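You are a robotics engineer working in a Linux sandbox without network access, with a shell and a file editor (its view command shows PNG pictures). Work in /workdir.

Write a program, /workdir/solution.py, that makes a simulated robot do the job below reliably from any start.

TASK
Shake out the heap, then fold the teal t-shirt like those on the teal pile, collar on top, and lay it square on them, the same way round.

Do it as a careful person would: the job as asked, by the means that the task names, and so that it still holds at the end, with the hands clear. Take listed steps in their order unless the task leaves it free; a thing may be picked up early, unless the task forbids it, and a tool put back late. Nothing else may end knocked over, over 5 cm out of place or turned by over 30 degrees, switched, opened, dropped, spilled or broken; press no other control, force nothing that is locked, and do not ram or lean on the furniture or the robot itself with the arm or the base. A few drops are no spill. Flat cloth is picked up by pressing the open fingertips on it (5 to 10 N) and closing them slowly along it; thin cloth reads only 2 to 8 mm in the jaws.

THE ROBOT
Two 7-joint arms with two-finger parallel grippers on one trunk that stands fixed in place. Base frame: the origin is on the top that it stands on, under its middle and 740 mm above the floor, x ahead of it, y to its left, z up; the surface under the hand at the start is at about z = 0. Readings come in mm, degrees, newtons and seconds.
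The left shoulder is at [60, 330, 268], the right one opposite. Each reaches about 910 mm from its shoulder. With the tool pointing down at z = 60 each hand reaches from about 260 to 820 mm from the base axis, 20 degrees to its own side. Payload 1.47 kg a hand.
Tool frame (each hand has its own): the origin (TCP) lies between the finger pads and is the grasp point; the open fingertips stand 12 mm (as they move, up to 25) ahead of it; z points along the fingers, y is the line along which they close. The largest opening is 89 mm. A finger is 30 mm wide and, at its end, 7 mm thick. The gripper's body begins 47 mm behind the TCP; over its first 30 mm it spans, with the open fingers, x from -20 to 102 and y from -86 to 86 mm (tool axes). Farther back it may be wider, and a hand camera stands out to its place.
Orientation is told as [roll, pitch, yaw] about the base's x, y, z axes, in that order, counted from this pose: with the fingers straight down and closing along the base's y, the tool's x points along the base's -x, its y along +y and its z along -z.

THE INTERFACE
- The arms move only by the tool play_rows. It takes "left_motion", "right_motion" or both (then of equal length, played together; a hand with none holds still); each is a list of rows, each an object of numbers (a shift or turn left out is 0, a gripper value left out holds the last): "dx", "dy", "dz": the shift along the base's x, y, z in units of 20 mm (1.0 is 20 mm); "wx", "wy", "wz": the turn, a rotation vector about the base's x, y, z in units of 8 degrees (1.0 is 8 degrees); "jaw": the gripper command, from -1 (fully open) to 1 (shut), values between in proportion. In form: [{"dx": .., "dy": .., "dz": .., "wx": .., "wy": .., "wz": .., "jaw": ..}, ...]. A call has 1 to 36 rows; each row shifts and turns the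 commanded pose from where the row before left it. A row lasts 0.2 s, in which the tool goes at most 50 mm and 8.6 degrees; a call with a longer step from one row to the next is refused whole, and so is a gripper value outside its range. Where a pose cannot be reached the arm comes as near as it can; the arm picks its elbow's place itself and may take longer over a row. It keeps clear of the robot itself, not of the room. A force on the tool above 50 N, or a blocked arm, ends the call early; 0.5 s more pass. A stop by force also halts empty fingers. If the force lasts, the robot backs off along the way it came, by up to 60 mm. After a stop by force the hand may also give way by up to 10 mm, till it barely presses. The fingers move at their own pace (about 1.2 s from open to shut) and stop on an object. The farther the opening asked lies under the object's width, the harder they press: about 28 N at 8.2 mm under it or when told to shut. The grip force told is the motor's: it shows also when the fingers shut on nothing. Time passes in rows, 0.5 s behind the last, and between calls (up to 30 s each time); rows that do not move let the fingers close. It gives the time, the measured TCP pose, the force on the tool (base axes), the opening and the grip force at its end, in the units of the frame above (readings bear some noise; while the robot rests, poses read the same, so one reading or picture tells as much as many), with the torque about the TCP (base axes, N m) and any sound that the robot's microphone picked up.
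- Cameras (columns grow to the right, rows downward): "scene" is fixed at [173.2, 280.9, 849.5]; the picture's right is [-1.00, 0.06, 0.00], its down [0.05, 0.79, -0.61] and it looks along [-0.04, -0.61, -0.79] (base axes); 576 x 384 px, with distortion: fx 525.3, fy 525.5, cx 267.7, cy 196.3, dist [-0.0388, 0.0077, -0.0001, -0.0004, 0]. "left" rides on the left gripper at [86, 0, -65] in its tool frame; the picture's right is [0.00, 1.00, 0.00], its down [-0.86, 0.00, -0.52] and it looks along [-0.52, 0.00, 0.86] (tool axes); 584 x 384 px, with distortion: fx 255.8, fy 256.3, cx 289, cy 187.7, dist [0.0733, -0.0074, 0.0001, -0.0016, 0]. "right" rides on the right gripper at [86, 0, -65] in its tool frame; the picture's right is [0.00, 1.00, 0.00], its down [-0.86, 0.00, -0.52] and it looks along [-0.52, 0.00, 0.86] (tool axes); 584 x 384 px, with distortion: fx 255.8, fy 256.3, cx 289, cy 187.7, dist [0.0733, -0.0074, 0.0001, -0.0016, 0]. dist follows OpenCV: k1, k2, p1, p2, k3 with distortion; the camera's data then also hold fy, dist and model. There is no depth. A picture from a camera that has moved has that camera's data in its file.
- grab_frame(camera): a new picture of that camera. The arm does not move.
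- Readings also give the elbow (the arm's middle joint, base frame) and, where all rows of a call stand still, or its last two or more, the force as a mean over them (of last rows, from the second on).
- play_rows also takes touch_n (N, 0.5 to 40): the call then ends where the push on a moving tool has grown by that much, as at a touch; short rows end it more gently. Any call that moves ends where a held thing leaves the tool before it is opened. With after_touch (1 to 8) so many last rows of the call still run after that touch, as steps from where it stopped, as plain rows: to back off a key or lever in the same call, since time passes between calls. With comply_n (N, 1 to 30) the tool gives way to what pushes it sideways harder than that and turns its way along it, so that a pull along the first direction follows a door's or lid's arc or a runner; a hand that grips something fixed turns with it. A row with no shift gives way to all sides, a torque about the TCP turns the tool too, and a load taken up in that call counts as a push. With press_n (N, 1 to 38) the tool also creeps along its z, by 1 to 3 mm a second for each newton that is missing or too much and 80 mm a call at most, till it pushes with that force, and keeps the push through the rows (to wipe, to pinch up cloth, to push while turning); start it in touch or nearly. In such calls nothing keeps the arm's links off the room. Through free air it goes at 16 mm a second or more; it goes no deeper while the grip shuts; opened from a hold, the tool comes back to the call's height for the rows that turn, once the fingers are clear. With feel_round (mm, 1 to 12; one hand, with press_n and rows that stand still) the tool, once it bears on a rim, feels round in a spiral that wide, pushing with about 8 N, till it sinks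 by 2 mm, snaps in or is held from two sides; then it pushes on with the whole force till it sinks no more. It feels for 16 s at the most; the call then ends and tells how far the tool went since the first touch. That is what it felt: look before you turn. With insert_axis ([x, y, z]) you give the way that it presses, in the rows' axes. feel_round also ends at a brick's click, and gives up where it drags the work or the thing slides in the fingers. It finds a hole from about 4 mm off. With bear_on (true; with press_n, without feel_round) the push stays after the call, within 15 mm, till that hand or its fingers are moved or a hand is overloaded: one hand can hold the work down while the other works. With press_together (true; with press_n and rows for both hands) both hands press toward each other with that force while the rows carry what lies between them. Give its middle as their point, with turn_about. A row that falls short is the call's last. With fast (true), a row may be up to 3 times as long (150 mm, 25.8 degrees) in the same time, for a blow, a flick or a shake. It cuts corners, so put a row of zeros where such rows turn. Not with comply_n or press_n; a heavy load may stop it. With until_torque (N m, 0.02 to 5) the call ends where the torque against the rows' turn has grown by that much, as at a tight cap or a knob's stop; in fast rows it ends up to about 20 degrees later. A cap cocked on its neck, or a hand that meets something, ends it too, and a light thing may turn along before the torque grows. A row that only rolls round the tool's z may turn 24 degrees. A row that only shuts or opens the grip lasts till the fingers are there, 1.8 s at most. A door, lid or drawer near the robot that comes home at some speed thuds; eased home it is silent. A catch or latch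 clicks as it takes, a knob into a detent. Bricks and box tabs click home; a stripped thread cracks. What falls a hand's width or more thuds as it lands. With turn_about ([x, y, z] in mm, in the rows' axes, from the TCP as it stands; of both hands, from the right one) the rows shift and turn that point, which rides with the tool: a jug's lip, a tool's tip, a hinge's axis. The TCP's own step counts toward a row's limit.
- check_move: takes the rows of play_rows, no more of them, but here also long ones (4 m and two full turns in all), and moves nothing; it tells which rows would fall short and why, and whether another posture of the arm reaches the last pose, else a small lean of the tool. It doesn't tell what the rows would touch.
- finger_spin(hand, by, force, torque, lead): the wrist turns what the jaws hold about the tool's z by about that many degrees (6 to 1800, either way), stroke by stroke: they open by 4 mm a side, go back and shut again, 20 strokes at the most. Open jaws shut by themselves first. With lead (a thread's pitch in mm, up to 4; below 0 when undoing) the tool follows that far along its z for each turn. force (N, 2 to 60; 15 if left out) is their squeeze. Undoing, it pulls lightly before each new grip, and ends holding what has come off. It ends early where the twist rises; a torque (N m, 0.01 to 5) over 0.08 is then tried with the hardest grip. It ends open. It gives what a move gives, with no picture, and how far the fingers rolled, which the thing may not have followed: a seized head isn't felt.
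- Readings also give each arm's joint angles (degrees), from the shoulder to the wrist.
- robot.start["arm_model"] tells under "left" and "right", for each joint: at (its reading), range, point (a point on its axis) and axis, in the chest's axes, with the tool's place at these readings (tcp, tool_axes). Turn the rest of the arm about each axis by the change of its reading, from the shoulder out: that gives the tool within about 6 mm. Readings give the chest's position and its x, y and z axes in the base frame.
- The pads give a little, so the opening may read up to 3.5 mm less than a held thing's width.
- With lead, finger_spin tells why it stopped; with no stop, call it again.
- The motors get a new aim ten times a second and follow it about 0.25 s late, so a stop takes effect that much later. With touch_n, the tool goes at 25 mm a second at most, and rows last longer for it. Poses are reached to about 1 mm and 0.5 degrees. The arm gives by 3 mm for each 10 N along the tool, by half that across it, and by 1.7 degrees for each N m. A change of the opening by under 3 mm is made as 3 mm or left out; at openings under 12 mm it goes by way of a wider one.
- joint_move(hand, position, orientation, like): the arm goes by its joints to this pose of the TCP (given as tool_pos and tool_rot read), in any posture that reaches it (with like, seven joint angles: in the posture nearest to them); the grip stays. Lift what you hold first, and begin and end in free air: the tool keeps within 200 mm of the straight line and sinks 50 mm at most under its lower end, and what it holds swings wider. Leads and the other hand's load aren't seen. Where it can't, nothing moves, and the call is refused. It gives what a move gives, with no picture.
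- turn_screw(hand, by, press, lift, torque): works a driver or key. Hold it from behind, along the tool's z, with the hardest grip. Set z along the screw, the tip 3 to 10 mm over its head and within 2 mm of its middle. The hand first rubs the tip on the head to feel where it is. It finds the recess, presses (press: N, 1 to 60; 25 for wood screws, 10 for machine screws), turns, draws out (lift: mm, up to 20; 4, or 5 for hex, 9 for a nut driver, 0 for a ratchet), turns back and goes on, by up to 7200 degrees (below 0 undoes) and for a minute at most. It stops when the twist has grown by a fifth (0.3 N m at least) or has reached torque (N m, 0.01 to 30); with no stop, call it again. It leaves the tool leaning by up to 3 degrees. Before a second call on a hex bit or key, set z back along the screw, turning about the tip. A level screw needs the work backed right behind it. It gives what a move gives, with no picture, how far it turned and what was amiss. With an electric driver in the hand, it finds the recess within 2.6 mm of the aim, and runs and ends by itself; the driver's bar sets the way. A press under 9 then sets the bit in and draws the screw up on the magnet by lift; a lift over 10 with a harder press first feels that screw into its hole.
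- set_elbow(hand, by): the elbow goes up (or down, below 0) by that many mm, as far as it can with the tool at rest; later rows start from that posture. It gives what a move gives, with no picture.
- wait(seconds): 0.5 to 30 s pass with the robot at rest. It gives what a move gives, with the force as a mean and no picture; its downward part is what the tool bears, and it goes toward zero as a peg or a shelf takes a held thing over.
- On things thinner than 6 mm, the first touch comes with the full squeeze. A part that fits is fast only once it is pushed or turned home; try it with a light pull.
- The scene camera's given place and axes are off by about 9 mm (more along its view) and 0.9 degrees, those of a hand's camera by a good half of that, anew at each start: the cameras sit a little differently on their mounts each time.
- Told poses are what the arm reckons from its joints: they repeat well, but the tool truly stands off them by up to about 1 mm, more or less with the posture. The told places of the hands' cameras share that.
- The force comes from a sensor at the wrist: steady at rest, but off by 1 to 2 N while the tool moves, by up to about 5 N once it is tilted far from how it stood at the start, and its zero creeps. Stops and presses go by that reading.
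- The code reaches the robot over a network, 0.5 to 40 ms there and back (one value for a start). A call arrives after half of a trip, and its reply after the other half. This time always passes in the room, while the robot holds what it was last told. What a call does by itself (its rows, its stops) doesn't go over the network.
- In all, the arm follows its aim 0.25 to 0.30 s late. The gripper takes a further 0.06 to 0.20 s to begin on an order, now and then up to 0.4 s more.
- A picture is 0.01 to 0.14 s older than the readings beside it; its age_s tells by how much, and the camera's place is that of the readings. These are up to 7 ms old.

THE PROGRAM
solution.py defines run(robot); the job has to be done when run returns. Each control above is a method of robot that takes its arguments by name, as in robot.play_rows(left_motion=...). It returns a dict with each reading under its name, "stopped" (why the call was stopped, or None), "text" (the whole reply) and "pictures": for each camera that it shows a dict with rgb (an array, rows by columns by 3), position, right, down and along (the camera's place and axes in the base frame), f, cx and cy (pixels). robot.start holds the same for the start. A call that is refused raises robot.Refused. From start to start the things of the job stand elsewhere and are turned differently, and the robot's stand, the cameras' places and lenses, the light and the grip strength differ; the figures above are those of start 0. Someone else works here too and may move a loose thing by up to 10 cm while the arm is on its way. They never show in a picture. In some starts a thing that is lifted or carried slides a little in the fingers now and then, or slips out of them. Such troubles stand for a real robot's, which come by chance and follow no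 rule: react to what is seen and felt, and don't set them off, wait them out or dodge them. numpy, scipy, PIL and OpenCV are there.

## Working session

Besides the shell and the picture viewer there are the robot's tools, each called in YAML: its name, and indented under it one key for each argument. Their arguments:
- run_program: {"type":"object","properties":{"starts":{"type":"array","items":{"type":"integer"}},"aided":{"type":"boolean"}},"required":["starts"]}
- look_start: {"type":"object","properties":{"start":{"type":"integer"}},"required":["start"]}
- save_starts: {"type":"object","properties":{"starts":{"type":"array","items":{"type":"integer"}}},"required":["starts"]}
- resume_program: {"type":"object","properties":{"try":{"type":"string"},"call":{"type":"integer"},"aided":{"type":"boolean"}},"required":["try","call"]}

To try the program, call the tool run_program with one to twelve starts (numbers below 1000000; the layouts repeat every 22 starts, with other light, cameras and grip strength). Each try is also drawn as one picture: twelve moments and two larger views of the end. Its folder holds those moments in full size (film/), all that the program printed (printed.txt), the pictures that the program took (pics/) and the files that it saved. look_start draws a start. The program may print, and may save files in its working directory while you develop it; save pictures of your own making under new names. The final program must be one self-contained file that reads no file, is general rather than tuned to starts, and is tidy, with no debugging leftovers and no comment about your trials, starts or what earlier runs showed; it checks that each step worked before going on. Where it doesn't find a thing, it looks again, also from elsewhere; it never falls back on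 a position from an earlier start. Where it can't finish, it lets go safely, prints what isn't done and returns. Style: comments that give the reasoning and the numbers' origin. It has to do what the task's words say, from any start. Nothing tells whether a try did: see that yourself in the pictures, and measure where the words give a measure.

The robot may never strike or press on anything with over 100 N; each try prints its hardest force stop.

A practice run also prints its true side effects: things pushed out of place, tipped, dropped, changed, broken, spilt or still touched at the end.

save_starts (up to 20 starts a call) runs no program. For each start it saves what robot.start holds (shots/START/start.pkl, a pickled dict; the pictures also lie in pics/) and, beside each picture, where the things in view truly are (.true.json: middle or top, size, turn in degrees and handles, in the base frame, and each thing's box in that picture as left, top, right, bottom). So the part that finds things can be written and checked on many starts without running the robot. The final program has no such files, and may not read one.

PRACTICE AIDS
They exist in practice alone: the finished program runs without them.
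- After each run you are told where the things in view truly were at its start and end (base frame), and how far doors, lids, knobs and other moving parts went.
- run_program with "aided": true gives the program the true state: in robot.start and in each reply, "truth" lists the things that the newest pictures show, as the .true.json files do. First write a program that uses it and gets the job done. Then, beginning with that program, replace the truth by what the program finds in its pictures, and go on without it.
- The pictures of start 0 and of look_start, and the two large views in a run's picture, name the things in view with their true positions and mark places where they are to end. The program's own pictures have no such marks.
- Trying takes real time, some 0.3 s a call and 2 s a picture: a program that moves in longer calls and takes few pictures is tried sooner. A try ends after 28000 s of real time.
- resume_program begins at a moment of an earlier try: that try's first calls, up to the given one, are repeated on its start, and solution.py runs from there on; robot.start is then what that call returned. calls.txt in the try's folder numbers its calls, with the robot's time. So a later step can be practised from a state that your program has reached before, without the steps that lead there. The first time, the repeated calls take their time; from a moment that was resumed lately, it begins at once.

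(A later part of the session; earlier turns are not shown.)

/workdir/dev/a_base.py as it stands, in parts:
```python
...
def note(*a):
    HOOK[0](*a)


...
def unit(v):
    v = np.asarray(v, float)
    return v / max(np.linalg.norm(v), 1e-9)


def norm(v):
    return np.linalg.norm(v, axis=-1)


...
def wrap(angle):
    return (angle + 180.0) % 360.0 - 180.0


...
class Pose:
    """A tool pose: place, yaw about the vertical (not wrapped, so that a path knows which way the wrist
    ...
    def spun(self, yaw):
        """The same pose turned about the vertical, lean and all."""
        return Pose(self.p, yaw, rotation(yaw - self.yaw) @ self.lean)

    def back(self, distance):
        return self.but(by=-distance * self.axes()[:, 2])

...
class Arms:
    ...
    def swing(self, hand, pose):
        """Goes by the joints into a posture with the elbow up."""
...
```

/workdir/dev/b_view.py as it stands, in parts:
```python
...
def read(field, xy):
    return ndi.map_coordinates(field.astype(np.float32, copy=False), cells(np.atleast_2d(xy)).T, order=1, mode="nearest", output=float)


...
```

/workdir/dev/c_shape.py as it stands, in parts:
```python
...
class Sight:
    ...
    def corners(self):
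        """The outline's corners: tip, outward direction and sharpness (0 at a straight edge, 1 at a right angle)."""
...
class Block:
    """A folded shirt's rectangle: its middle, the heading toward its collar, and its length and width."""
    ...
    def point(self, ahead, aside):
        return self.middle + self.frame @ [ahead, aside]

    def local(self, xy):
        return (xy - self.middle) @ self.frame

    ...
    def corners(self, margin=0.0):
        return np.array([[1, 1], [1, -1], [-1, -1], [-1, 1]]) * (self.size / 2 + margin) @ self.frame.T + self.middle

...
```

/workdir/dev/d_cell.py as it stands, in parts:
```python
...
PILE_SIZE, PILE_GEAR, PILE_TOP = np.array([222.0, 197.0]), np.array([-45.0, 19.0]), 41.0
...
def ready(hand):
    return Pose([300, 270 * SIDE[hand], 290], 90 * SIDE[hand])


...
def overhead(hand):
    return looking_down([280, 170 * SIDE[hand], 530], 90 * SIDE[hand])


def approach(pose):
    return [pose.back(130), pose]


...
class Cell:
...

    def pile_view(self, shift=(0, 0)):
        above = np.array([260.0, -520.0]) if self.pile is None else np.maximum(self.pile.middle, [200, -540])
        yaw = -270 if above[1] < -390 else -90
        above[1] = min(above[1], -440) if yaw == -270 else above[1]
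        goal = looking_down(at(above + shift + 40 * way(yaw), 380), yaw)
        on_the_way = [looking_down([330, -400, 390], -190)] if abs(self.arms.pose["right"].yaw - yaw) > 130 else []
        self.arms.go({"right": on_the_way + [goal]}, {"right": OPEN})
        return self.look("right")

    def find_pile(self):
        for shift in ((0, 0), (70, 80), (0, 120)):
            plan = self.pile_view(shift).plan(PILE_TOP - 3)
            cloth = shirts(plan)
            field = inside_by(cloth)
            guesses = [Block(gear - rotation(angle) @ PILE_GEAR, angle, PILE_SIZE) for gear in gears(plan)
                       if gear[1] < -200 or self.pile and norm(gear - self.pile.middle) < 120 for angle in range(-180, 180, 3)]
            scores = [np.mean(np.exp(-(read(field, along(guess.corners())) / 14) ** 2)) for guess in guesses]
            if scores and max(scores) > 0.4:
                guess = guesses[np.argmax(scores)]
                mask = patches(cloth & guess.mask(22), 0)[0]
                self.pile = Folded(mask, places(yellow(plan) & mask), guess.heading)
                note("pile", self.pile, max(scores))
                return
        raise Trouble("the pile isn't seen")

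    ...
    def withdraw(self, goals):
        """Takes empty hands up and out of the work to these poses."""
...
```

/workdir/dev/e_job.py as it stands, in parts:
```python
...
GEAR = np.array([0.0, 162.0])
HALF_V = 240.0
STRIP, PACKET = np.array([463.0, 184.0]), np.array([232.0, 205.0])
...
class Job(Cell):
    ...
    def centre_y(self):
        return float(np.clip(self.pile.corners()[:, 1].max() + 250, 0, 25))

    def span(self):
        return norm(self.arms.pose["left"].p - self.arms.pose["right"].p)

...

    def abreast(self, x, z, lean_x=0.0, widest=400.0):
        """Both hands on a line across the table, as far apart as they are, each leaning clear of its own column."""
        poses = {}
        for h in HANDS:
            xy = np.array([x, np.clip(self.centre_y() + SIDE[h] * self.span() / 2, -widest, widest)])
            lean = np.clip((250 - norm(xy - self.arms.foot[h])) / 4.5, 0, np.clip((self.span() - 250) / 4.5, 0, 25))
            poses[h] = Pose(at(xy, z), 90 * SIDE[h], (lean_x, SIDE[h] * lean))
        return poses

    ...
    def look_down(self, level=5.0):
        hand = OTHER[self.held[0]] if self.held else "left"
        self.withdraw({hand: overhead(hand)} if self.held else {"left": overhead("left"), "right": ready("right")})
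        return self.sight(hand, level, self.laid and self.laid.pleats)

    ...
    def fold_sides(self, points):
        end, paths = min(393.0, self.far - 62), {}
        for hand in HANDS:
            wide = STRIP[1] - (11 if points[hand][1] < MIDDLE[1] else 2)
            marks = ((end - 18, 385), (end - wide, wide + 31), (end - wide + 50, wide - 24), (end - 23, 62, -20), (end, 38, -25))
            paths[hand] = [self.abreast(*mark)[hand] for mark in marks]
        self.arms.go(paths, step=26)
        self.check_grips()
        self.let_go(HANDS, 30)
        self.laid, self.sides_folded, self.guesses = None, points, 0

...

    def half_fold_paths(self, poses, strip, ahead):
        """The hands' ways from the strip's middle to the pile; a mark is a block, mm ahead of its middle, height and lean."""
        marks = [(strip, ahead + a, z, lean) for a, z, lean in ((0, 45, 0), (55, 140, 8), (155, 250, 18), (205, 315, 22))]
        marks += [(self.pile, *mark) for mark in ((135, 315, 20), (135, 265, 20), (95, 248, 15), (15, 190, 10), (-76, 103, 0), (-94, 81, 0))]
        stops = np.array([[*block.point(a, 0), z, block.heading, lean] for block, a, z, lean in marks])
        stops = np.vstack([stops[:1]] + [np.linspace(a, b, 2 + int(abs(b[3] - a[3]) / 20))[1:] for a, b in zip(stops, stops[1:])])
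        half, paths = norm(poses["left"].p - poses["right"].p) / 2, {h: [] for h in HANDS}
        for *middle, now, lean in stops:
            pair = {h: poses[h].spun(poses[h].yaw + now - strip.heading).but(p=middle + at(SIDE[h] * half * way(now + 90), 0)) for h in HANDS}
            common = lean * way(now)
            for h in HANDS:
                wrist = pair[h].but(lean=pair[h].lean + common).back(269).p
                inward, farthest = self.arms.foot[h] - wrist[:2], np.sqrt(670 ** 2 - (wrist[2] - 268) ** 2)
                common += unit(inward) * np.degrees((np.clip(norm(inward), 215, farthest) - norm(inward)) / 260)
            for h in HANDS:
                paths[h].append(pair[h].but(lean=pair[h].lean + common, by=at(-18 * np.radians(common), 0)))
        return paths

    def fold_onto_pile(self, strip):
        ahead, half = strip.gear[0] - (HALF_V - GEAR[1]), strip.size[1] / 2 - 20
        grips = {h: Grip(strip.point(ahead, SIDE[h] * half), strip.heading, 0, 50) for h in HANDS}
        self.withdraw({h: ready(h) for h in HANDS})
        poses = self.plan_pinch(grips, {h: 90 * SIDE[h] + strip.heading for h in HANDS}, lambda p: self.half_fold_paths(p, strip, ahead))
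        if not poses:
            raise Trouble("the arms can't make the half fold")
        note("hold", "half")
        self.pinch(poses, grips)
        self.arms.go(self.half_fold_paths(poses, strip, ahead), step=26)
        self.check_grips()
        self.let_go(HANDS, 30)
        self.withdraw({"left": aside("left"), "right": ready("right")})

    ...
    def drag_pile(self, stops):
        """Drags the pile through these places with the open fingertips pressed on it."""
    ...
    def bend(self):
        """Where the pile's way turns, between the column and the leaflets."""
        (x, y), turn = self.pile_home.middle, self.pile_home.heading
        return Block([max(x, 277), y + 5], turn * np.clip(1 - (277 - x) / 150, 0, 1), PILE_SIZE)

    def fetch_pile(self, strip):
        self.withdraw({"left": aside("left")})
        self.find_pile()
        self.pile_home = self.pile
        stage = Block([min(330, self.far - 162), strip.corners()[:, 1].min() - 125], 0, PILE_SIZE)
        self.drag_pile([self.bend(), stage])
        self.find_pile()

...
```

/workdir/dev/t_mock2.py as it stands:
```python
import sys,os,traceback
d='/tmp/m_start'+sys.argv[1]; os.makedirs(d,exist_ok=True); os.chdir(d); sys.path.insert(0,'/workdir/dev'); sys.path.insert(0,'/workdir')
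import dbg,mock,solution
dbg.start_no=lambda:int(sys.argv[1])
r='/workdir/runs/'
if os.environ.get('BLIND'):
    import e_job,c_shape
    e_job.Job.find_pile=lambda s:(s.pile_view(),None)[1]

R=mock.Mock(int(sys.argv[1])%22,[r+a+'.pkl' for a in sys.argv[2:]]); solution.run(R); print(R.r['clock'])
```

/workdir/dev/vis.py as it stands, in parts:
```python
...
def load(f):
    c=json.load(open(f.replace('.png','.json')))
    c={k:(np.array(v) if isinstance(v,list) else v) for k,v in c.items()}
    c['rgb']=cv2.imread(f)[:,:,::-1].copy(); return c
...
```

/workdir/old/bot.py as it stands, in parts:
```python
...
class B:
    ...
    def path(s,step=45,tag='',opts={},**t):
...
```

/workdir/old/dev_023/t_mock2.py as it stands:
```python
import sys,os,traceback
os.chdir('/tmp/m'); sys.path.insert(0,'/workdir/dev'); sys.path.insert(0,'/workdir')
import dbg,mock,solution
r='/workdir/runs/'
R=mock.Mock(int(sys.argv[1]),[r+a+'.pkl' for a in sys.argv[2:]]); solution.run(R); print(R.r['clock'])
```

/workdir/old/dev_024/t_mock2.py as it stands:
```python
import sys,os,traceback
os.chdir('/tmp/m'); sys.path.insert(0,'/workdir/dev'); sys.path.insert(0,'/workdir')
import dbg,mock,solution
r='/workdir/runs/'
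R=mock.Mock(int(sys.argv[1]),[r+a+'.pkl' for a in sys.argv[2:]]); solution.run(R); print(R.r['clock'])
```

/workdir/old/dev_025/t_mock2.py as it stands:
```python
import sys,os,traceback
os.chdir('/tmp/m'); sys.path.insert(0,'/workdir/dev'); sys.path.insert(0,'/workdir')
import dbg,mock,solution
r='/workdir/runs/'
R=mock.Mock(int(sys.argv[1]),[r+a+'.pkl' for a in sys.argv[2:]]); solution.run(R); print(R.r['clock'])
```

View /workdir/pics/a.png

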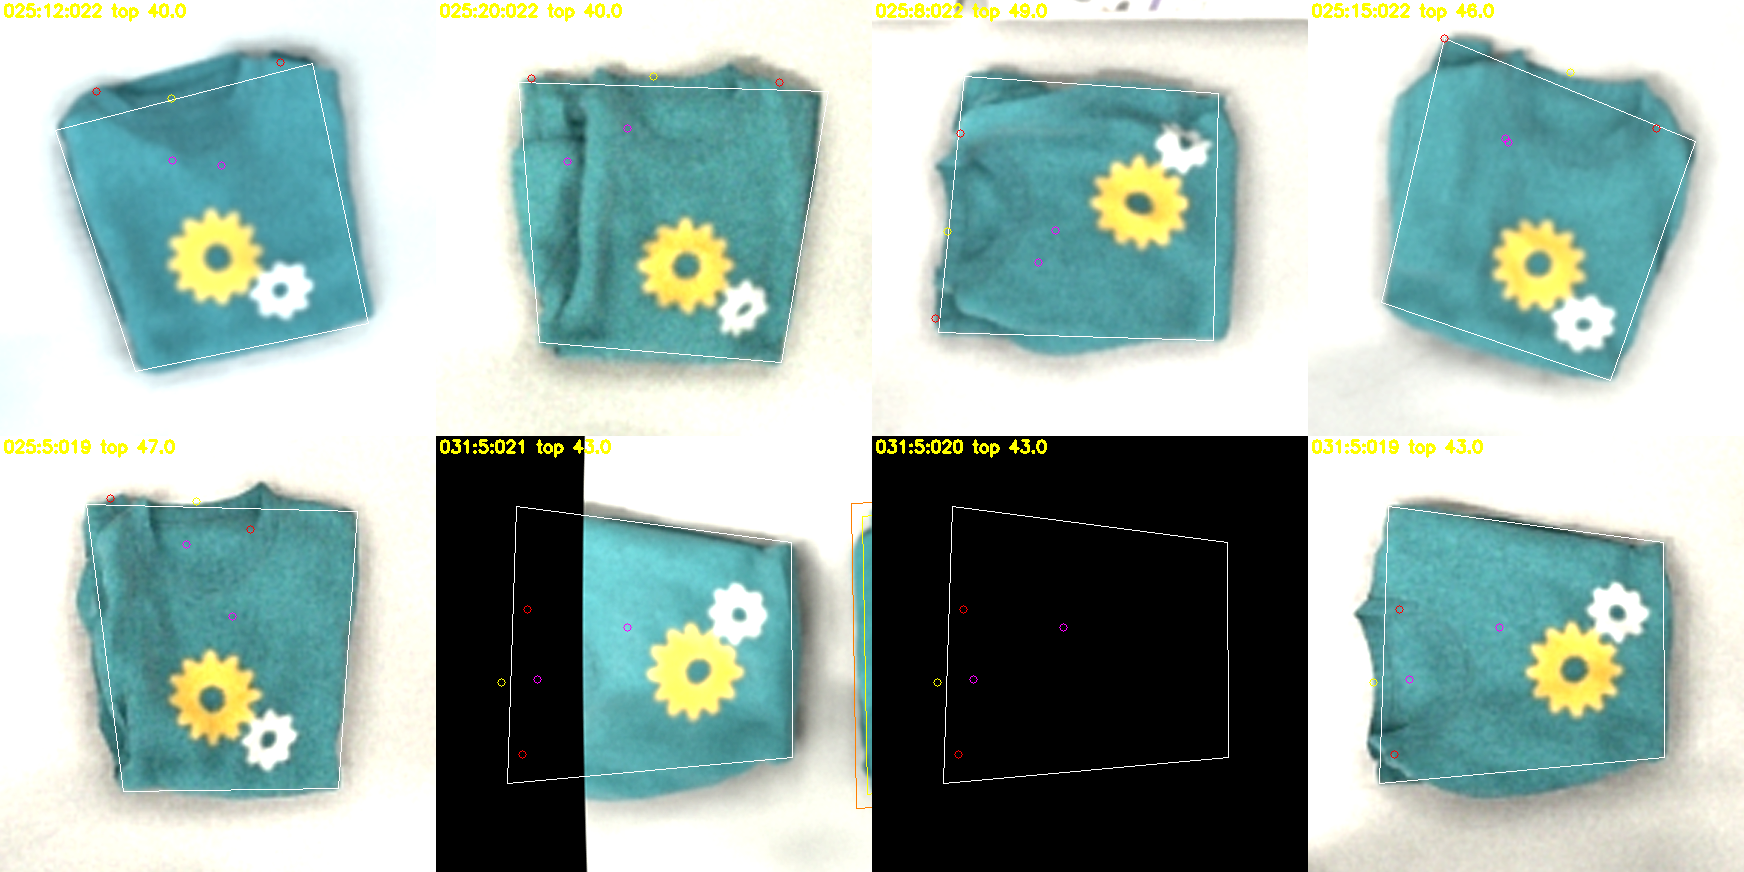

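```bash
cd /workdir/dev; for s in 12 20 8 15 5 21; do echo == $s; grep -A14 '^# hold half' ../runs/025_start$s/log.txt | grep -v '^#' | grep -A2 press_n | cut -c1-150; grep -B6 '^# hold half' ../runs/025_start$s/log.txt | grep '^# block' | cut -c1-150; done; grep '^# pile\|^# survey' ../runs/025_start{5,12,21}/log.txt | cut -c1-200; python story.py 025 5,15 -s 2.4 -c 6 -f 14; cat ../runs/033_start21/log.txt | grep '^#' | cut -c1-220
```

```text
== 12
[2023|337.4|c167] play 4 {'press_n': 5}
     l <[244.  14.  30.] 182 [-0. -0.]> F [1.8, -0.9, 5.1] gap 6.5 22.7 [-32, -53, 96, 144, 71, 58, 13]
     r <[384.  20.  31.] -178 [-11.  -0.]> F [0.2, 0.1, 5.4] gap 6.8 15.6 [22, 26, 23, 119, -3, 45, 44]
# block <[314.  -3.] 91.6 [458. 182.]> fill 0.99 out 11 gear [97.4 16.2] [27 15 81  9 63 33]
== 20
[2166|347.0|c170] play 4 {'press_n': 5}
     l <[238.  11.  31.] 179 [ 0. -0.]> F [-0.2, 0.0, 5.0] gap 6.3 17.4 [17, 6, 42, 151, -10, 25, 67]
     r <[385.  11.  30.] -181 [-12.   0.]> F [-0.6, -0.1, 4.2] gap 5.2 6.2 [23, 25, 21, 120, -1, 44, 44]
# block <[311.  -2.] 88.9 [462. 187.]> fill 0.98 out 17 gear [ 91.8 -13.2] [  5  21 118  18  38 101]
== 8
[1949|327.9|c165] play 4 {'press_n': 5}
     l <[244.  18.  31.] -3 [12. -1.]> F [-0.7, -0.3, 5.1] gap 6.5 13.9 [-33, -17, 103, 156, 20, 17, -130]
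     r <[393.  12.  29.] -3 [0. 0.]> F [0.2, -0.9, 4.4] gap 5.1 23.3 [35, 21, 10, 127, -7, 32, -127]
# block <[316.  -2.] 87.1 [458. 190.]> fill 0.98 out 14 gear [96.4 -6.9] [ 25  40 101  21  58  72]
== 15
[1990|331.1|c169] play 4 {'press_n': 5}
     l <[237.  14.  29.] 180 [0. 0.]> F [0.2, 0.4, 4.9] gap 6.0 13.2 [28, 5, 32, 151, -7, 25, 66]
     r <[384.  12.  30.] -181 [-12.   0.]> F [-0.8, 0.5, 5.1] gap 7.2 22.6 [21, 26, 23, 120, -2, 44, 45]
# block <[310.   4.] 89.4 [466. 189.]> fill 0.99 out 10 gear [ 85.7 -12.9] [16 30 72 14 10 99]
== 5
[1523|241.2|c124] play 4 {'press_n': 5}
     l <[243. -17.  31.] 180 [ 0. -0.]> F [0.4, -0.5, 5.2] gap 6.7 12.6 [-35, -50, 100, 140, 68, 55, 16]
     r <[377. -15.  32.] -180 [-22.  -0.]> F [0.4, -0.3, 4.8] gap 6.1 16.4 [11, 29, 30, 117, 0, 54, 40]
== 21
[943|177.5|c92] play 4 {'press_n': 5}
     l <[238.   9.  30.] 179 [ 0. -0.]> F [0.5, -0.8, 5.0] gap 6.8 21.0 [14, 7, 45, 150, -12, 25, 69]
     r <[378.   9.  33.] -181 [-12.   0.]> F [0.0, 1.0, 4.4] gap 4.3 28.2 [19, 25, 26, 122, -3, 44, 46]
# block <[307.  -7.] 88.9 [467. 181.]> fill 0.96 out 13 gear [93.7 27. ] [18 21 92 41 46 82]
../runs/025_start5/log.txt:# survey [-0.2  0.1  0.2  5.1 -0.8  3.4] [ 0.   0.2  0.1 -4.8  5.8 -6.4] 536.22 1928
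../runs/025_start5/log.txt:# pile <[ 279. -423.] 22.5 [218. 196.]> fill 0.99 out 5 gear [-42.8  18.8] 0.9
../runs/025_start5/log.txt:# pile <[ 277. -424.] 26.5 [216. 196.]> fill 0.90 out 7 gear [-39.1  22.5] 0.81
../runs/025_start12/log.txt:# survey [ 0.5 -0.4 -0.3  8.7  7.3 -3.2] [ 0.2  0.8  0.7  0.3 10.4  6.5] 540.57 963
../runs/025_start12/log.txt:# pile <[ 217. -571.] 7.0 [224. 201.]> fill 0.99 out 4 gear [-45.6  17.5] 0.92
../runs/025_start12/log.txt:# pile <[ 214. -572.] 8.5 [222. 200.]> fill 0.97 out 5 gear [-43.3  19.4] 0.89
../runs/025_start21/log.txt:# survey [ 0.2 -0.6 -0.4  0.  -0.8 -4.2] [ 0.1  0.8  0.3  2.   1.2 -9.1] 538.03 2097
../runs/025_start21/log.txt:# pile <[ 286. -467.] 20.0 [220. 197.]> fill 0.99 out 5 gear [-42.8  19.7] 0.92
../runs/025_start21/log.txt:# pile <[ 286. -467.] 22.0 [218. 198.]> fill 0.95 out 8 gear [-40.8  21.8] 0.85
# block <[307.  -7.] 88.9 [466. 181.]> fill 0.96 out 13 gear [93.6 27.3] [16 18 94 43 44 83]
# lie area 80 print 3032.0
# pile <[ 288. -465.] 19.0 [221. 198.]> fill 0.99 out 5 gear [-44.2  18.2] 0.92
# pile <[ 325. -366.] -3.5 [220. 210.]> fill 0.97 out 7 gear [-45.6   9.1] 0.85
# can: hands too near
# can: wrist
# hold half
# pinch {'left': <[237.  10.  31.] 179 [-0.  0.]>, 'right': <[378.   7.  35.] -181 [-22.   0.]>}
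# union <[ 328. -369.] -5.0 [224. 221.]> fill 0.96 out 20 gear [-36.1  36. ]
# on pile <[ 334. -350.] -4.0 [232. 205.]> <[ 334. -370.] -9.0 [220. 210.]> [-3. 20.] 5.03
# push <[ 325. -366.] -3.5 [220. 210.]> fill 0.97 out 7 gear [-45.6   9.1] <[ 288. -460.] 19.0 [222. 197.]> 90 -26.85
# union <[ 306. -446.] 10.5 [224. 221.]> fill 0.96 out 22 gear [-34.7  37.8]
# on pile <[ 307. -417.] 18.8 [232. 205.]> <[ 309. -451.] 4.7 [222. 197.]> [ 0.8 34. ] 14.14 <[ 288. -465.] 19.0 [221. 198.]> fill 0.99 out 5 gear [-44.2  18.2]
# push <[ 309. -451.] 4.7 [222. 197.]> <[ 288. -465.] 19.0 [221. 198.]> fill 0.99 out 5 gear [-44.2  18.2] 0 45.0
# union <[ 279. -443.] 12.5 [224. 220.]> fill 0.96 out 14 gear [-35.8  34.4]
# on pile <[ 278. -420.] 15.7 [232. 205.]> <[ 286. -449.] 9.9 [221. 198.]> [-2.5 29.6] 5.86 <[ 288. -465.] 19.0 [221. 198.]> fill 0.99 out 5 gear [-44.2  18.2]
```

View /workdir/pics/a.png

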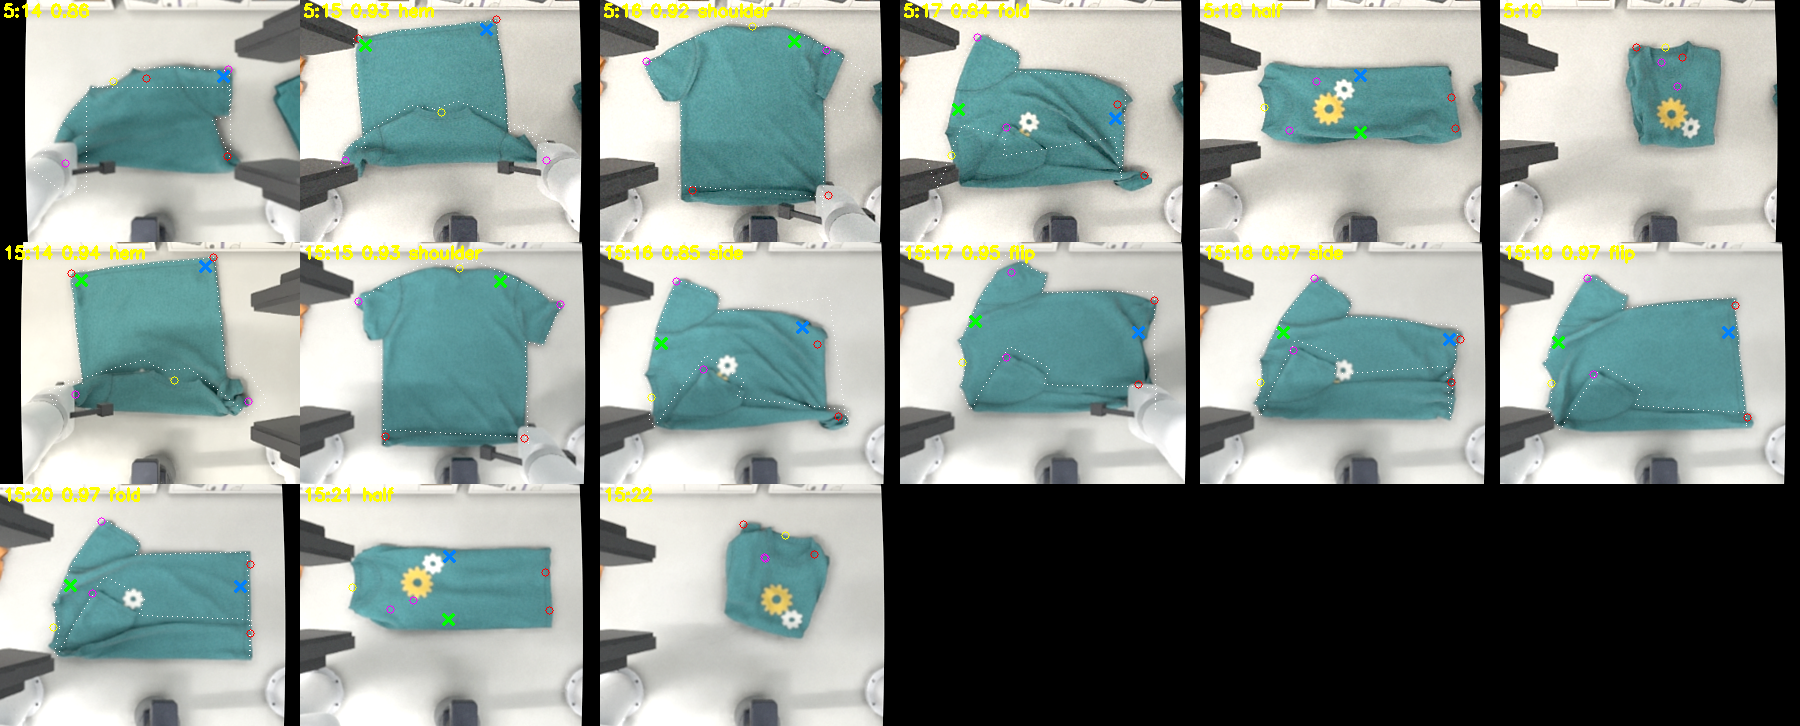

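```bash
cd /workdir/dev; grep -n "FOLD_HOLDS =\|^STRIP\|wide = \|marks = ((end" old/dev_025/e_job.py e_job.py; cp -r /workdir/dev /tmp/devcopy; mkdir -p old/dev_033; cp *.py old/dev_033/; grep -n -A30 '^look 20 ' ../runs/025_start15/log.txt | cut -c1-200; grep '^# pile\|^# survey' ../runs/025_start15/log.txt; python - <<'E'
import pickle
for s in (12,20,8,15):
    c,t,m=pickle.load(open(f'/workdir/runs/025_start{s}/v021.pkl','rb'))
    for q in t:
        if q['name']=='teal t-shirt': print(s,q['own_corners'],q['neck'],q['corners'],q['top_z'])
print(t)
E
```

```text
e_job.py:6:STRIP, PACKET = np.array([463.0, 184.0]), np.array([232.0, 205.0])
e_job.py:8:STRIP_GEAR, PACKET_GEAR = np.array([84.0, 9.0]), np.array([-42.0, 14.0])
e_job.py:9:FOLD_HOLDS = np.array([[105, 40], [91, LENGTH - 20]])
e_job.py:358:            wide = STRIP[1] - (11 if points[hand][1] < MIDDLE[1] else 2)
e_job.py:359:            marks = ((end - 18, 385), (end - wide, wide + 31), (end - wide + 50, wide - 24), (end - 23, 62, -20), (end, 38, -25))
384:look 20 c154 [[202, -231, 8], [368, -230, 2], [469, 126, 5], [297, 147, 10]] neck [215.0, 241.0, 3.0] 0.69
385-# lie area 120 print 0.0 [181.7  73.1 144.4  25.6  -0.4] 0.974 [[58, 0], [92, 468]]
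386-# spot [-105.   40.] [314. 200.] [-2.   1.5  0.6] 0.95
387-# spot [-91. 448.] [ 313.8 -207.5] [ 0.3 -1.6 -0.3] 1.0
388-# pinch {'left': <[317. 202.  31.] 90 [0. 0.]>, 'right': <[ 314. -207.   31.] -90 [-0. -0.]>}
389-[1695|297.1|c156] play 12 {}
390-     l <[318. 202.  31.] 89 [0. 0.]> F [0.2, 0.1, 0.2] gap 56.0 0.0 [0, -9, 30, 166, 12, 23, -72]
391-     r <[ 313. -208.   32.] -90 [-0. -0.]> F [-0.5, 0.7, 0.4] gap 56.0 0.0 [25, -10, 1, 167, 0, 23, -64]
392-[1721|300.4|c157] play 4 {'press_n': 5}
393-     l <[319. 202.  27.] 89 [ 0. -0.]> F [-0.8, -0.2, 5.1] gap 5.2 18.5 [0, -8, 30, 166, 11, 21, -72]
394-     r <[ 314. -207.   28.] -90 [0. 0.]> F [-0.6, 0.0, 5.3] gap 4.0 27.8 [25, -8, 1, 167, 1, 21, -64]
395-# hold fold
396-[1758|303.8|c158] play 14 {}
397-     l <[491. 205. 534.] 90 [-0.  0.]> F [0.2, -0.3, 0.3] gap 5.2 18.0 [1, 14, 21, 47, -6, 120, -71]
398-     r <[ 491. -205.  533.] -90 [ 0. -0.]> F [-0.9, 0.9, -0.1] gap 4.0 28.0 [20, 12, -5, 48, 1, 120, -75]
399-[1776|305.1|c159] play 21 {'touch_n': 1.5}
400-     l <[490. 212. 533.] 90 [-0.  0.]> F [0.3, -1.2, -0.2] gap 5.2 18.6 [0, 13, 21, 48, -5, 120, -72]
401-     r <[ 491. -214.  533.] -90 [ 0. -0.]> F [-0.4, 1.5, 0.1] gap 4.0 28.0 [19, 12, -5, 49, 1, 119, -76]
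402-[1784|305.8|c160] play 1 {}
403-     l <[491. 207. 533.] 90 [-0.  0.]> F [0.4, -0.3, -0.1] gap 5.2 19.0 [1, 13, 21, 48, -6, 120, -71]
404-     r <[ 491. -206.  533.] -90 [ 0. -0.]> F [-0.7, 0.8, 0.3] gap 4.0 28.0 [20, 12, -5, 48, 1, 120, -75]
405-[1814|308.5|c161] play 7 {'fast': True}
406-     l <[490. 206. 534.] 90 [-0.  0.]> F [0.4, -0.4, -0.2] gap 5.2 18.5 [1, 13, 22, 48, -6, 120, -71]
407-     r <[ 491. -207.  533.] -90 [ 0. -0.]> F [-0.7, 0.7, 0.0] gap 4.0 28.1 [19, 12, -4, 48, 1, 120, -75]
408-[1874|314.9|c162] play 29 {}
409-     l <[395. 207.  38.] 90 [-25.   0.]> F [0.0, -0.5, 0.3] gap 4.8 18.2 [-8, 17, 24, 130, 0, 57, -73]
410-     r <[ 393. -206.   38.] -90 [-25.  -0.]> F [-0.7, 0.3, 0.2] gap 4.0 28.0 [21, 16, -4, 130, 10, 58, -80]
411-[1885|316.2|c163] play 1 {}
412-     l <[394. 207.  38.] 90 [-25.   0.]> F [0.4, -0.3, 0.3] gap 30.0 0.2 [-8, 17, 24, 131, 0, 57, -73]
413-     r <[ 393. -206.   38.] -90 [-25.  -0.]> F [-0.6, 0.4, 0.2] gap 30.0 0.0 [21, 16, -4, 130, 10, 58, -80]
414-[1893|319.6|c165] play 14 {}
# survey [-0.1  0.5  0.1  2.6 -4.   1.7] [ 0.3 -0.1  0.2  4.4 -1.8 -0.5] 537.03 1501
# pile <[ 236. -500.] -6.0 [221. 196.]> fill 0.99 out 6 gear [-45.5  17.2] 0.92
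# pile <[ 236. -501.] -7.0 [220. 195.]> fill 0.97 out 7 gear [-44.8  17.6] 0.89
12 [[251.0, -229.0, 2.0], [348.0, -209.0, 2.0], [276.0, 161.0, 20.0], [323.0, 103.0, 1.0]] [286.0, 228.0, 7.0] [[238.0, 229.0, 4.0], [240.0, -230.0, 2.0], [399.0, -228.0, 3.0], [405.0, 217.0, 11.0]] 41.0
20 [[241.0, -234.0, 2.0], [350.0, -216.0, 12.0], [259.0, 155.0, 22.0], [295.0, 119.0, 1.0]] [307.0, 234.0, 2.0] [[267.0, 248.0, 24.0], [219.0, -238.0, 3.0], [401.0, -228.0, 2.0], [411.0, 223.0, 8.0]] 36.0
8 [[233.0, -230.0, 2.0], [348.0, -209.0, 5.0], [273.0, 151.0, 24.0], [291.0, 95.0, 1.0]] [313.0, 236.0, 2.0] [[211.0, -229.0, 6.0], [402.0, -223.0, 9.0], [409.0, 224.0, 18.0], [269.0, 253.0, 11.0]] 32.0
15 [[257.0, -228.0, 2.0], [347.0, -218.0, 6.0], [259.0, 154.0, 17.0], [281.0, 98.0, 1.0]] [312.0, 243.0, 2.0] [[263.0, 254.0, 6.0], [214.0, -233.0, 6.0], [408.0, -226.0, 7.0], [403.0, 223.0, 1.0]] 29.0
[{'name': 'teal t-shirt', 'centre': [309.0, 24.0, 9.0], 'corners': [[263.0, 254.0, 6.0], [214.0, -233.0, 6.0], [408.0, -226.0, 7.0], [403.0, 223.0, 1.0]], 'top_z': 29.0, 'own_corners': [[257.0, -228.0, 2.0], [347.0, -218.0, 6.0], [259.0, 154.0, 17.0], [281.0, 98.0, 1.0]], 'lies_open': 0.5, 'neck': [312.0, 243.0, 2.0]}, {'name': 'folded teal t-shirt', 'centre': [235.0, -498.0, 31.0], 'size': [215.0, 244.0, 21.0], 'yaw': -93.0, 'tilt': 0, 'foot_top_z': [21.0, 41.0]}, {'name': 'folded teal t-shirt', 'centre': [244.0, -498.0, 10.0], 'size': [215.0, 244.0, 21.0], 'yaw': -96.0, 'tilt': 0, 'foot_top_z': [-2.0, 22.0]}, {'name': 'winder leaflet', 'centre': [635.0, -243.0, 133.0], 'size': [420.0, 193.0, 265.0], 'yaw': -90.0, 'tilt': 0, 'foot_top_z': [0.0, 265.0]}]grep: old/dev_025/e_job.py: No such file or directory
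```

```bash
cd /workdir/dev; python - <<'E'
import re
s=open('e_job.py').read()
old=s[s.index("    def half_fold_paths"):s.index("    def fold_onto_pile")]
new='''    def half_fold_paths(self, poses, strip, ahead):
        """The hands' ways from the strip's middle to the pile; a mark is a block, mm ahead of its middle and height."""
        marks = ((strip, ahead, 45), (strip, ahead - 60, 95), (self.pile, 170, 100), (self.pile, 60, 112), (self.pile, -70, 98), (self.pile, -94, 81))
        half, paths = norm(poses["left"].p - poses["right"].p) / 2, {h: [] for h in HANDS}
        for hand, (block, a, z) in itertools.product(HANDS, marks):
            side = np.sign(strip.local(poses[hand].p[:2])[1])
            pose = poses[hand].spun(poses[hand].yaw + wrap(block.heading - strip.heading)).but(p=at(block.point(a, side * half), z))
            inward = self.arms.foot[hand] - pose.back(269).p[:2]
            lean = unit(inward) * np.degrees((np.clip(norm(inward), 215, 640) - norm(inward)) / 260)
            paths[hand].append(pose.but(lean=pose.lean + lean, by=at(-18 * np.radians(lean), 0)))
        return paths

'''
s=s.replace(old,new)
s=s.replace('''    def abreast(self, x, z, lean_x=0.0, widest=400.0):''','''    def abreast(self, x, z, lean_x=0.0, widest=400.0, centre=None):''')
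s=s.replace('''np.clip(self.centre_y() + SIDE[h] * self.span() / 2, -widest, widest)])''','''np.clip((centre or self.centre_y()) + SIDE[h] * self.span() / 2, -widest, widest)])''')
s=s.replace('''            marks = ((end - 18, 385), (end - wide''','''            marks = ((end - 18, 450), (end - 18, 385), (end - wide''')
s=s.replace("self.abreast(*mark)[hand] for mark in marks]","self.abreast(*mark, centre=STRIP_Y)[hand] for mark in marks]")
s=s.replace("HALF_V = 240.0","HALF_V, STRIP_Y = 240.0, 100.0")
s=s.replace('''        self.withdraw({hand: overhead(hand)} if self.held else {"left": overhead("left"), "right": ready("right")})''',
'''        above = overhead(hand).but(by=[0, STRIP_Y if self.sides_folded else 0, 0])
        self.withdraw({hand: above} if self.held else {"left": above, "right": ready("right")})''')
s=s.replace('''        stage = Block([min(330, self.far - 162), strip.corners()[:, 1].min() - 125], 0, PILE_SIZE)
        self.drag_pile([self.bend(), stage])''','''        stage = Block(strip.point(-(strip.size[0] + PILE_SIZE[0]) / 2 - 12, 0), strip.heading, PILE_SIZE)
        turning = np.array([min(300, self.far - 160), -450])
        self.drag_pile([self.bend(), Block(turning, self.bend().heading, PILE_SIZE), Block(turning, 90, PILE_SIZE), stage])''')
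open('e_job.py','w').write(s)
s=open('d_cell.py').read()
print(s[s.index("    def pile_view"):s.index("    def find_pile")])
E
cat > ../solution.py <<'E'
import sys; sys.path.insert(0,'/workdir/dev'); import dbg
from e_job import *
import e_job
def run(robot):
    job=Job(robot); note('job',job); arms=job.arms
    arms.swing('right',ready('right')); arms.swing('left',ready('left'))
    for far in (439,539):
      job.far=far
      for yc in (60,100,140):
        x=min(393,far-62)-84
        strip=Block([x,yc],90,STRIP); job.pile=Block([x,yc-354],90,PILE_SIZE); ahead=14
        for near in HANDS:
          for lt,rt in ((0,0),(0,12),(12,0),(12,12)):
            s=1 if near=='left' else -1
            poses={'left':Pose(at(strip.point(ahead,s*72),31),180 if near=='left' else 180,(s*lt,0)),'right':Pose(at(strip.point(ahead,-s*72),31),-180,(-s*rt,0))}
            for yl,yr in ((180,-180),(0,-180),(0,0)) if near=='left' else ((180,0),(180,-180),(0,0)):
              poses['left'].yaw,poses['right'].yaw=yl,yr
              after=job.half_fold_paths(poses,strip,ahead)
              note('try',far,yc,near,lt,rt,yl,yr)
              v=arms.can({h:approach(poses[h])+after[h] for h in HANDS})
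              print(far,yc,near,lt,rt,yl,yr,v)
E
python t_mock2.py 15 025_start15/v021 | head -80 | awk '{print}' | grep -c None; grep -c . /tmp/m_start15/log.txt
```

```text
    def pile_view(self, shift=(0, 0)):
        above = np.array([260.0, -520.0]) if self.pile is None else np.maximum(self.pile.middle, [200, -540])
        yaw = -270 if above[1] < -390 else -90
        above[1] = min(above[1], -440) if yaw == -270 else above[1]
        goal = looking_down(at(above + shift + 40 * way(yaw), 380), yaw)
        on_the_way = [looking_down([330, -400, 390], -190)] if abs(self.arms.pose["right"].yaw - yaw) > 130 else []
        self.arms.go({"right": on_the_way + [goal]}, {"right": OPEN})
        return self.look("right")


58
258
```

```bash
cd /workdir/dev; python - <<'E'
s=open('../solution.py').read()
s=s.replace("for near in HANDS:","for near in ['left']:").replace("((180,-180),(0,-180),(0,0))","((180,-180),(0,-180))").replace("((0,0),(0,12),(12,0),(12,12))","((0,0),(0,12),(12,12))")
open('../solution.py','w').write(s)
E
python t_mock2.py 15 025_start15/v021 | head -80; grep -B1 'can:' /tmp/m_start15/log.txt | head
```

```text
439 60 left 0 0 180 -180 None
439 60 left 0 0 0 -180 True
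439 60 left 0 12 180 -180 True
439 60 left 0 12 0 -180 True
439 60 left 12 12 180 -180 True
439 60 left 12 12 0 -180 True
439 100 left 0 0 180 -180 None
439 100 left 0 0 0 -180 True
439 100 left 0 12 180 -180 True
439 100 left 0 12 0 -180 True
439 100 left 12 12 180 -180 True
439 100 left 12 12 0 -180 True
439 140 left 0 0 180 -180 None
439 140 left 0 0 0 -180 True
439 140 left 0 12 180 -180 True
439 140 left 0 12 0 -180 True
439 140 left 12 12 180 -180 True
439 140 left 12 12 0 -180 True
539 60 left 0 0 180 -180 None
539 60 left 0 0 0 -180 True
539 60 left 0 12 180 -180 True
539 60 left 0 12 0 -180 True
539 60 left 12 12 180 -180 True
539 60 left 12 12 0 -180 True
539 100 left 0 0 180 -180 None
539 100 left 0 0 0 -180 True
539 100 left 0 12 180 -180 True
539 100 left 0 12 0 -180 True
539 100 left 12 12 180 -180 True
539 100 left 12 12 0 -180 True
539 140 left 0 0 180 -180 None
539 140 left 0 0 0 -180 True
539 140 left 0 12 180 -180 True
539 140 left 0 12 0 -180 True
539 140 left 12 12 180 -180 True
539 140 left 12 12 0 -180 True
0.0
# try 439 60 left 0 0 180 -180
# can: hands too near
--
# try 439 100 left 0 0 180 -180
# can: hands too near
--
# try 439 140 left 0 0 180 -180
# can: hands too near
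--
# try 539 60 left 0 0 180 -180
```

run_program:
  starts: [15]

```text
start 15: the program ran to its end; ended at 9 s after 32 calls; force stops 0; side effects: none; picture: runs/034_start15/film.png
truly, at the start (base frame, mm): teal t-shirt middle [220.0, -152.0, 35.0], its own corners (two of the hem, then the upper outer ends) [[245.0, -213.0, 1.0], [197.0, -162.0, 1.0], [230.0, -45.0, 1.0], [259.0, -128.0, 1.0]], the middle of its top edge [241.0, -137.0, 77.0], 17% lying open; towel middle [437.0, -28.0, 27.0], its own corners [[377.0, -28.0, 1.0], [439.0, -98.0, 19.0], [374.0, -50.0, 50.0], [443.0, 95.0, 1.0]], 22% lying open; folded teal t-shirt middle [235.0, -498.0, 31.0], turned -93.0 degrees; folded teal t-shirt middle [244.0, -498.0, 10.0], turned -96.0 degrees; winder leaflet middle [635.0, -243.0, 133.0], turned -90.0 degrees; box leaflet middle [635.0, 207.0, 133.0], turned -90.0 degrees
truly, at the end (base frame, mm): teal t-shirt middle [220.0, -152.0, 35.0], its own corners (two of the hem, then the upper outer ends) [[245.0, -213.0, 1.0], [197.0, -162.0, 1.0], [230.0, -45.0, 1.0], [259.0, -128.0, 1.0]], the middle of its top edge [241.0, -137.0, 77.0], 17% lying open; folded teal t-shirt middle [235.0, -498.0, 31.0], turned -93.0 degrees; folded teal t-shirt middle [244.0, -498.0, 10.0], turned -96.0 degrees; towel middle [437.0, -28.0, 27.0], its own corners [[377.0, -28.0, 1.0], [439.0, -98.0, 19.0], [374.0, -50.0, 50.0], [443.0, 95.0, 1.0]], 22% lying open; winder leaflet middle [635.0, -243.0, 133.0], turned -90.0 degrees; box leaflet middle [635.0, 207.0, 133.0], turned -90.0 degrees
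439 60 left 0 0 180 -180 None
439 60 left 0 0 0 -180 False
439 60 left 0 12 180 -180 True
439 60 left 0 12 0 -180 False
439 60 left 12 12 180 -180 True
439 60 left 12 12 0 -180 False
439 100 left 0 0 180 -180 None
439 100 left 0 0 0 -180 False
439 100 left 0 12 180 -180 True
439 100 left 0 12 0 -180 False
439 100 left 12 12 180 -180 True
439 100 left 12 12 0 -180 False
439 140 left 0 0 180 -180 None
439 140 left 0 0 0 -180 False
439 140 left 0 12 180 -180 True
439 140 left 0 12 0 -180 False
439 140 left 12 12 180 -180 True
439 140 left 12 12 0 -180 False
539 60 left 0 0 180 -180 None
539 60 left 0 0 0 -180 False
539 60 left 0 12 180 -180 True
539 60 left 0 12 0 -180 False
539 60 left 12 12 180 -180 True
539 60 left 12 12 0 -180 False
539 100 left 0 0 180 -180 None
539 100 left 0 0 0 -180 False
539 100 left 0 12 180 -180 True
539 100 left 0 12 0 -180 False
539 100 left 12 12 180 -180 True
539 100 left 12 12 0 -180 False
539 140 left 0 0 180 -180 None
539 140 left 0 0 0 -180 False
539 140 left 0 12 180 -180 True
539 140 left 0 12 0 -180 False
539 140 left 12 12 180 -180 True
539 140 left 12 12 0 -180 False
```

```bash
cd /workdir/dev; python - <<'E'
import pickle,glob,numpy as np
for r in ('032_start21','033_start21'):
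  for f in sorted(glob.glob(f'/workdir/runs/{r}/v*.pkl')):
    c,t,m=pickle.load(open(f,'rb'))
    print(r,f[-7:-4],[(q['centre'],q['yaw']+90) for q in t or [] if q['name'].startswith('folded')])
p=pickle.load(open('piles.pkl','rb')); print(type(p)); print(p if len(str(p))<3000 else str(p)[:3000])
E
grep -A16 '^# push' ../runs/033_start21/log.txt | grep -v '^     l' | cut -c1-170;  grep -A12 '^# push' ../runs/032_start21/log.txt | grep -v '^     l' | cut -c1-170
```

```text
032_start21 016 [([287.0, -464.0, 31.0], 21.0), ([295.0, -453.0, 10.0], 18.0)]
032_start21 017 [([287.0, -464.0, 31.0], 21.0), ([295.0, -453.0, 10.0], 18.0)]
032_start21 018 [([287.0, -464.0, 31.0], 21.0), ([295.0, -453.0, 10.0], 18.0)]
032_start21 019 [([299.0, -165.0, 31.0], 0.0), ([308.0, -162.0, 10.0], -2.0)]
032_start21 020 [([297.0, -165.0, 31.0], 0.0), ([306.0, -162.0, 10.0], -2.0)]
032_start21 021 [([297.0, -165.0, 31.0], 0.0), ([306.0, -162.0, 10.0], -2.0)]
032_start21 022 [([295.0, -456.0, 31.0], 18.0), ([305.0, -444.0, 10.0], 15.0)]
032_start21 023 [([295.0, -456.0, 31.0], 18.0), ([305.0, -444.0, 10.0], 15.0)]
033_start21 016 [([287.0, -464.0, 31.0], 21.0), ([295.0, -453.0, 10.0], 18.0)]
033_start21 017 [([287.0, -464.0, 31.0], 21.0), ([295.0, -453.0, 10.0], 18.0)]
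033_start21 018 [([325.0, -372.0, 31.0], 3.0), ([333.0, -370.0, 10.0], 1.0)]
033_start21 019 [([323.0, -372.0, 31.0], 3.0), ([330.0, -370.0, 10.0], 1.0)]
033_start21 020 [([323.0, -372.0, 31.0], 3.0), ([330.0, -370.0, 10.0], 1.0)]
033_start21 021 [([301.0, -448.0, 31.0], 17.0), ([309.0, -439.0, 10.0], 14.0)]
033_start21 022 [([301.0, -448.0, 31.0], 17.0), ([309.0, -439.0, 10.0], 14.0)]
033_start21 023 [([276.0, -447.0, 31.0], 21.0), ([284.0, -441.0, 10.0], 19.0)]
033_start21 024 [([276.0, -447.0, 31.0], 21.0), ([284.0, -441.0, 10.0], 19.0)]
<class 'dict'>
{0: (array([  84., -526.]), 6.0, 489, -695), 1: (array([ 247., -537.]), -5.0, 489, -695), 2: (array([  90., -528.]), 2.0, 439, -745), 3: (array([ 172., -565.]), 24.0, 539, -845), 4: (array([ 174., -565.]), -27.0, 539, -845), 5: (array([ 280., -420.]), 24.0, 539, -645), 6: (array([  90., -571.]), 10.0, 439, -745), 7: (array([ 284., -364.]), 5.0, 539, -645), 8: (array([ 149., -527.]), 3.0, 489, -695), 9: (array([ 266., -506.]), -8.0, 539, -745), 10: (array([ 109., -548.]), -26.0, 439, -745), 11: (array([ 266., -508.]), -17.0, 539, -745), 12: (array([ 214., -569.]), 9.0, 539, -845), 13: (array([ 101., -546.]), 32.0, 439, -745), 14: (array([ 243., -501.]), -7.0, 539, -745), 15: (array([ 235., -498.]), -3.0, 539, -745), 16: (array([ 131., -534.]), 5.0, 439, -745), 17: (array([ 179., -574.]), -25.0, 539, -845), 18: (array([ 238., -542.]), -30.0, 539, -745), 19: (array([  67., -551.]), 5.0, 439, -745), 20: (array([ 294., -419.]), -3.0, 539, -645), 21: (array([ 287., -464.]), 21.0, 539, -645)}
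# push <[ 325. -366.] -3.5 [220. 210.]> fill 0.97 out 7 gear [-45.6   9.1] <[ 288. -460.] 19.0 [222. 197.]> 90 -26.85
[259|238.5|c29] play 11 {}
     r <[ 362. -205.   17.] -93 [ -1. -15.]> F [-0.3, -0.6, 2.7] gap 88.7 0.2 [13, 6, 14, 151, -26, 34, -36]
[288|242.4|c30] play 17 {}
     r <[ 270. -331.   17.] -71 [  5. -14.]> F [-0.2, 0.8, 1.7] gap 88.7 0.2 [1, -20, 2, 181, -43, 20, -65]
[292|244.4|c31] play 6 {}
     r <[ 264. -312.  217.] -71 [  5. -14.]> F [0.0, -0.8, 0.4] gap 88.7 0.2 [33, -60, -8, 163, -22, 81, -76]
[296|250.6|c32] play 28 {}
     r <[ 286. -419.  377.] -270 [  0. -31.]> F [-0.5, -1.5, 0.8] gap 88.7 0.0 [-42, -60, 27, 139, -5, 85, 66]
look 21 c33 [[424, -342, 38], [428, -532, 40], [381, -447, 63], [353, -494, 55]] neck [405.0, -398.0, 53.0] 0.28
look 22 c34 [[424, -342, 38], [428, -532, 40], [381, -447, 63], [353, -494, 55]] neck [405.0, -398.0, 53.0] 0.28
# union <[ 306. -446.] 10.5 [224. 221.]> fill 0.96 out 22 gear [-34.7  37.8]
# on pile <[ 307. -417.] 18.8 [232. 205.]> <[ 309. -451.] 4.7 [222. 197.]> [ 0.8 34. ] 14.14 <[ 288. -465.] 19.0 [221. 198.]> fill 0.99 out 5 gear [-44.2  18.2]
# push <[ 309. -451.] 4.7 [222. 197.]> <[ 288. -465.] 19.0 [221. 198.]> fill 0.99 out 5 gear [-44.2  18.2] 0 45.0
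[302|255.2|c35] play 18 {}
     r <[ 478. -390.   17.] -175 [-15.  -1.]> F [0.0, 0.0, 2.4] gap 88.7 0.1 [-28, 24, 21, 124, -15, 49, 0]
[316|257.6|c36] play 9 {}
     r <[ 403. -376.   17.] -161 [-14.  -5.]> F [1.5, -0.5, 2.1] gap 88.7 0.0 [-29, 12, 24, 142, -17, 42, -11]
[324|259.3|c37] play 6 {}
     r <[ 422. -370.  217.] -161 [-14.  -5.]> F [-0.6, 0.0, 0.2] gap 88.7 0.1 [-28, -9, 24, 126, -2, 76, -23]
[326|262.9|c38] play 15 {}
     r <[ 287. -424.  378.] -270 [ -0. -31.]> F [-0.6, -0.8, 0.8] gap 88.7 0.1 [-49, -62, 29, 138, -1, 84, 60]
look 23 c39 [[383, -337, 30], [409, -521, 41], [356, -440, 63], [332, -489, 55]] neck [376.0, -389.0, 53.0] 0.27
look 24 c40 [[383, -337, 30], [409, -521, 41], [356, -440, 63], [332, -489, 55]] neck [376.0, -389.0, 53.0] 0.27
# union <[ 279. -443.] 12.5 [224. 220.]> fill 0.96 out 14 gear [-35.8  34.4]
# on pile <[ 278. -420.] 15.7 [232. 205.]> <[ 286. -449.] 9.9 [221. 198.]> [-2.5 29.6] 5.86 <[ 288. -465.] 19.0 [221. 198.]> fill 0.99 out 5 gear [-44.2  18.2]
# push <[ 300. -161.] -2.0 [221. 205.]> fill 0.97 out 13 gear [-44.8  14. ] <[ 300. -456.] 19.3 [222. 197.]> 90 -6.62
[368|260.3|c39] play 11 {}
     r <[312.   1.  19.] -92 [ -1. -15.]> F [0.3, -0.4, 0.7] gap 88.4 0.0 [25, 24, 31, 127, -27, 49, -12]
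[439|267.9|c40] play 35 {}
     r <[ 264. -335.   20.] -71 [  5. -14.]> F [0.3, -0.1, 0.7] gap 88.7 0.6 [15, -23, -17, 181, -54, 26, -60]
[450|270.2|c41] play 6 {}
     r <[ 258. -316.  220.] -70 [  5. -14.]> F [0.3, -0.8, 0.4] gap 88.4 0.0 [50, -67, -20, 162, -32, 90, -65]
[454|276.4|c42] play 28 {}
     r <[ 300. -417.  381.] -270 [  0. -31.]> F [-0.5, -1.2, 1.1] gap 88.4 0.1 [-21, -50, 18, 136, -17, 88, 81]
```

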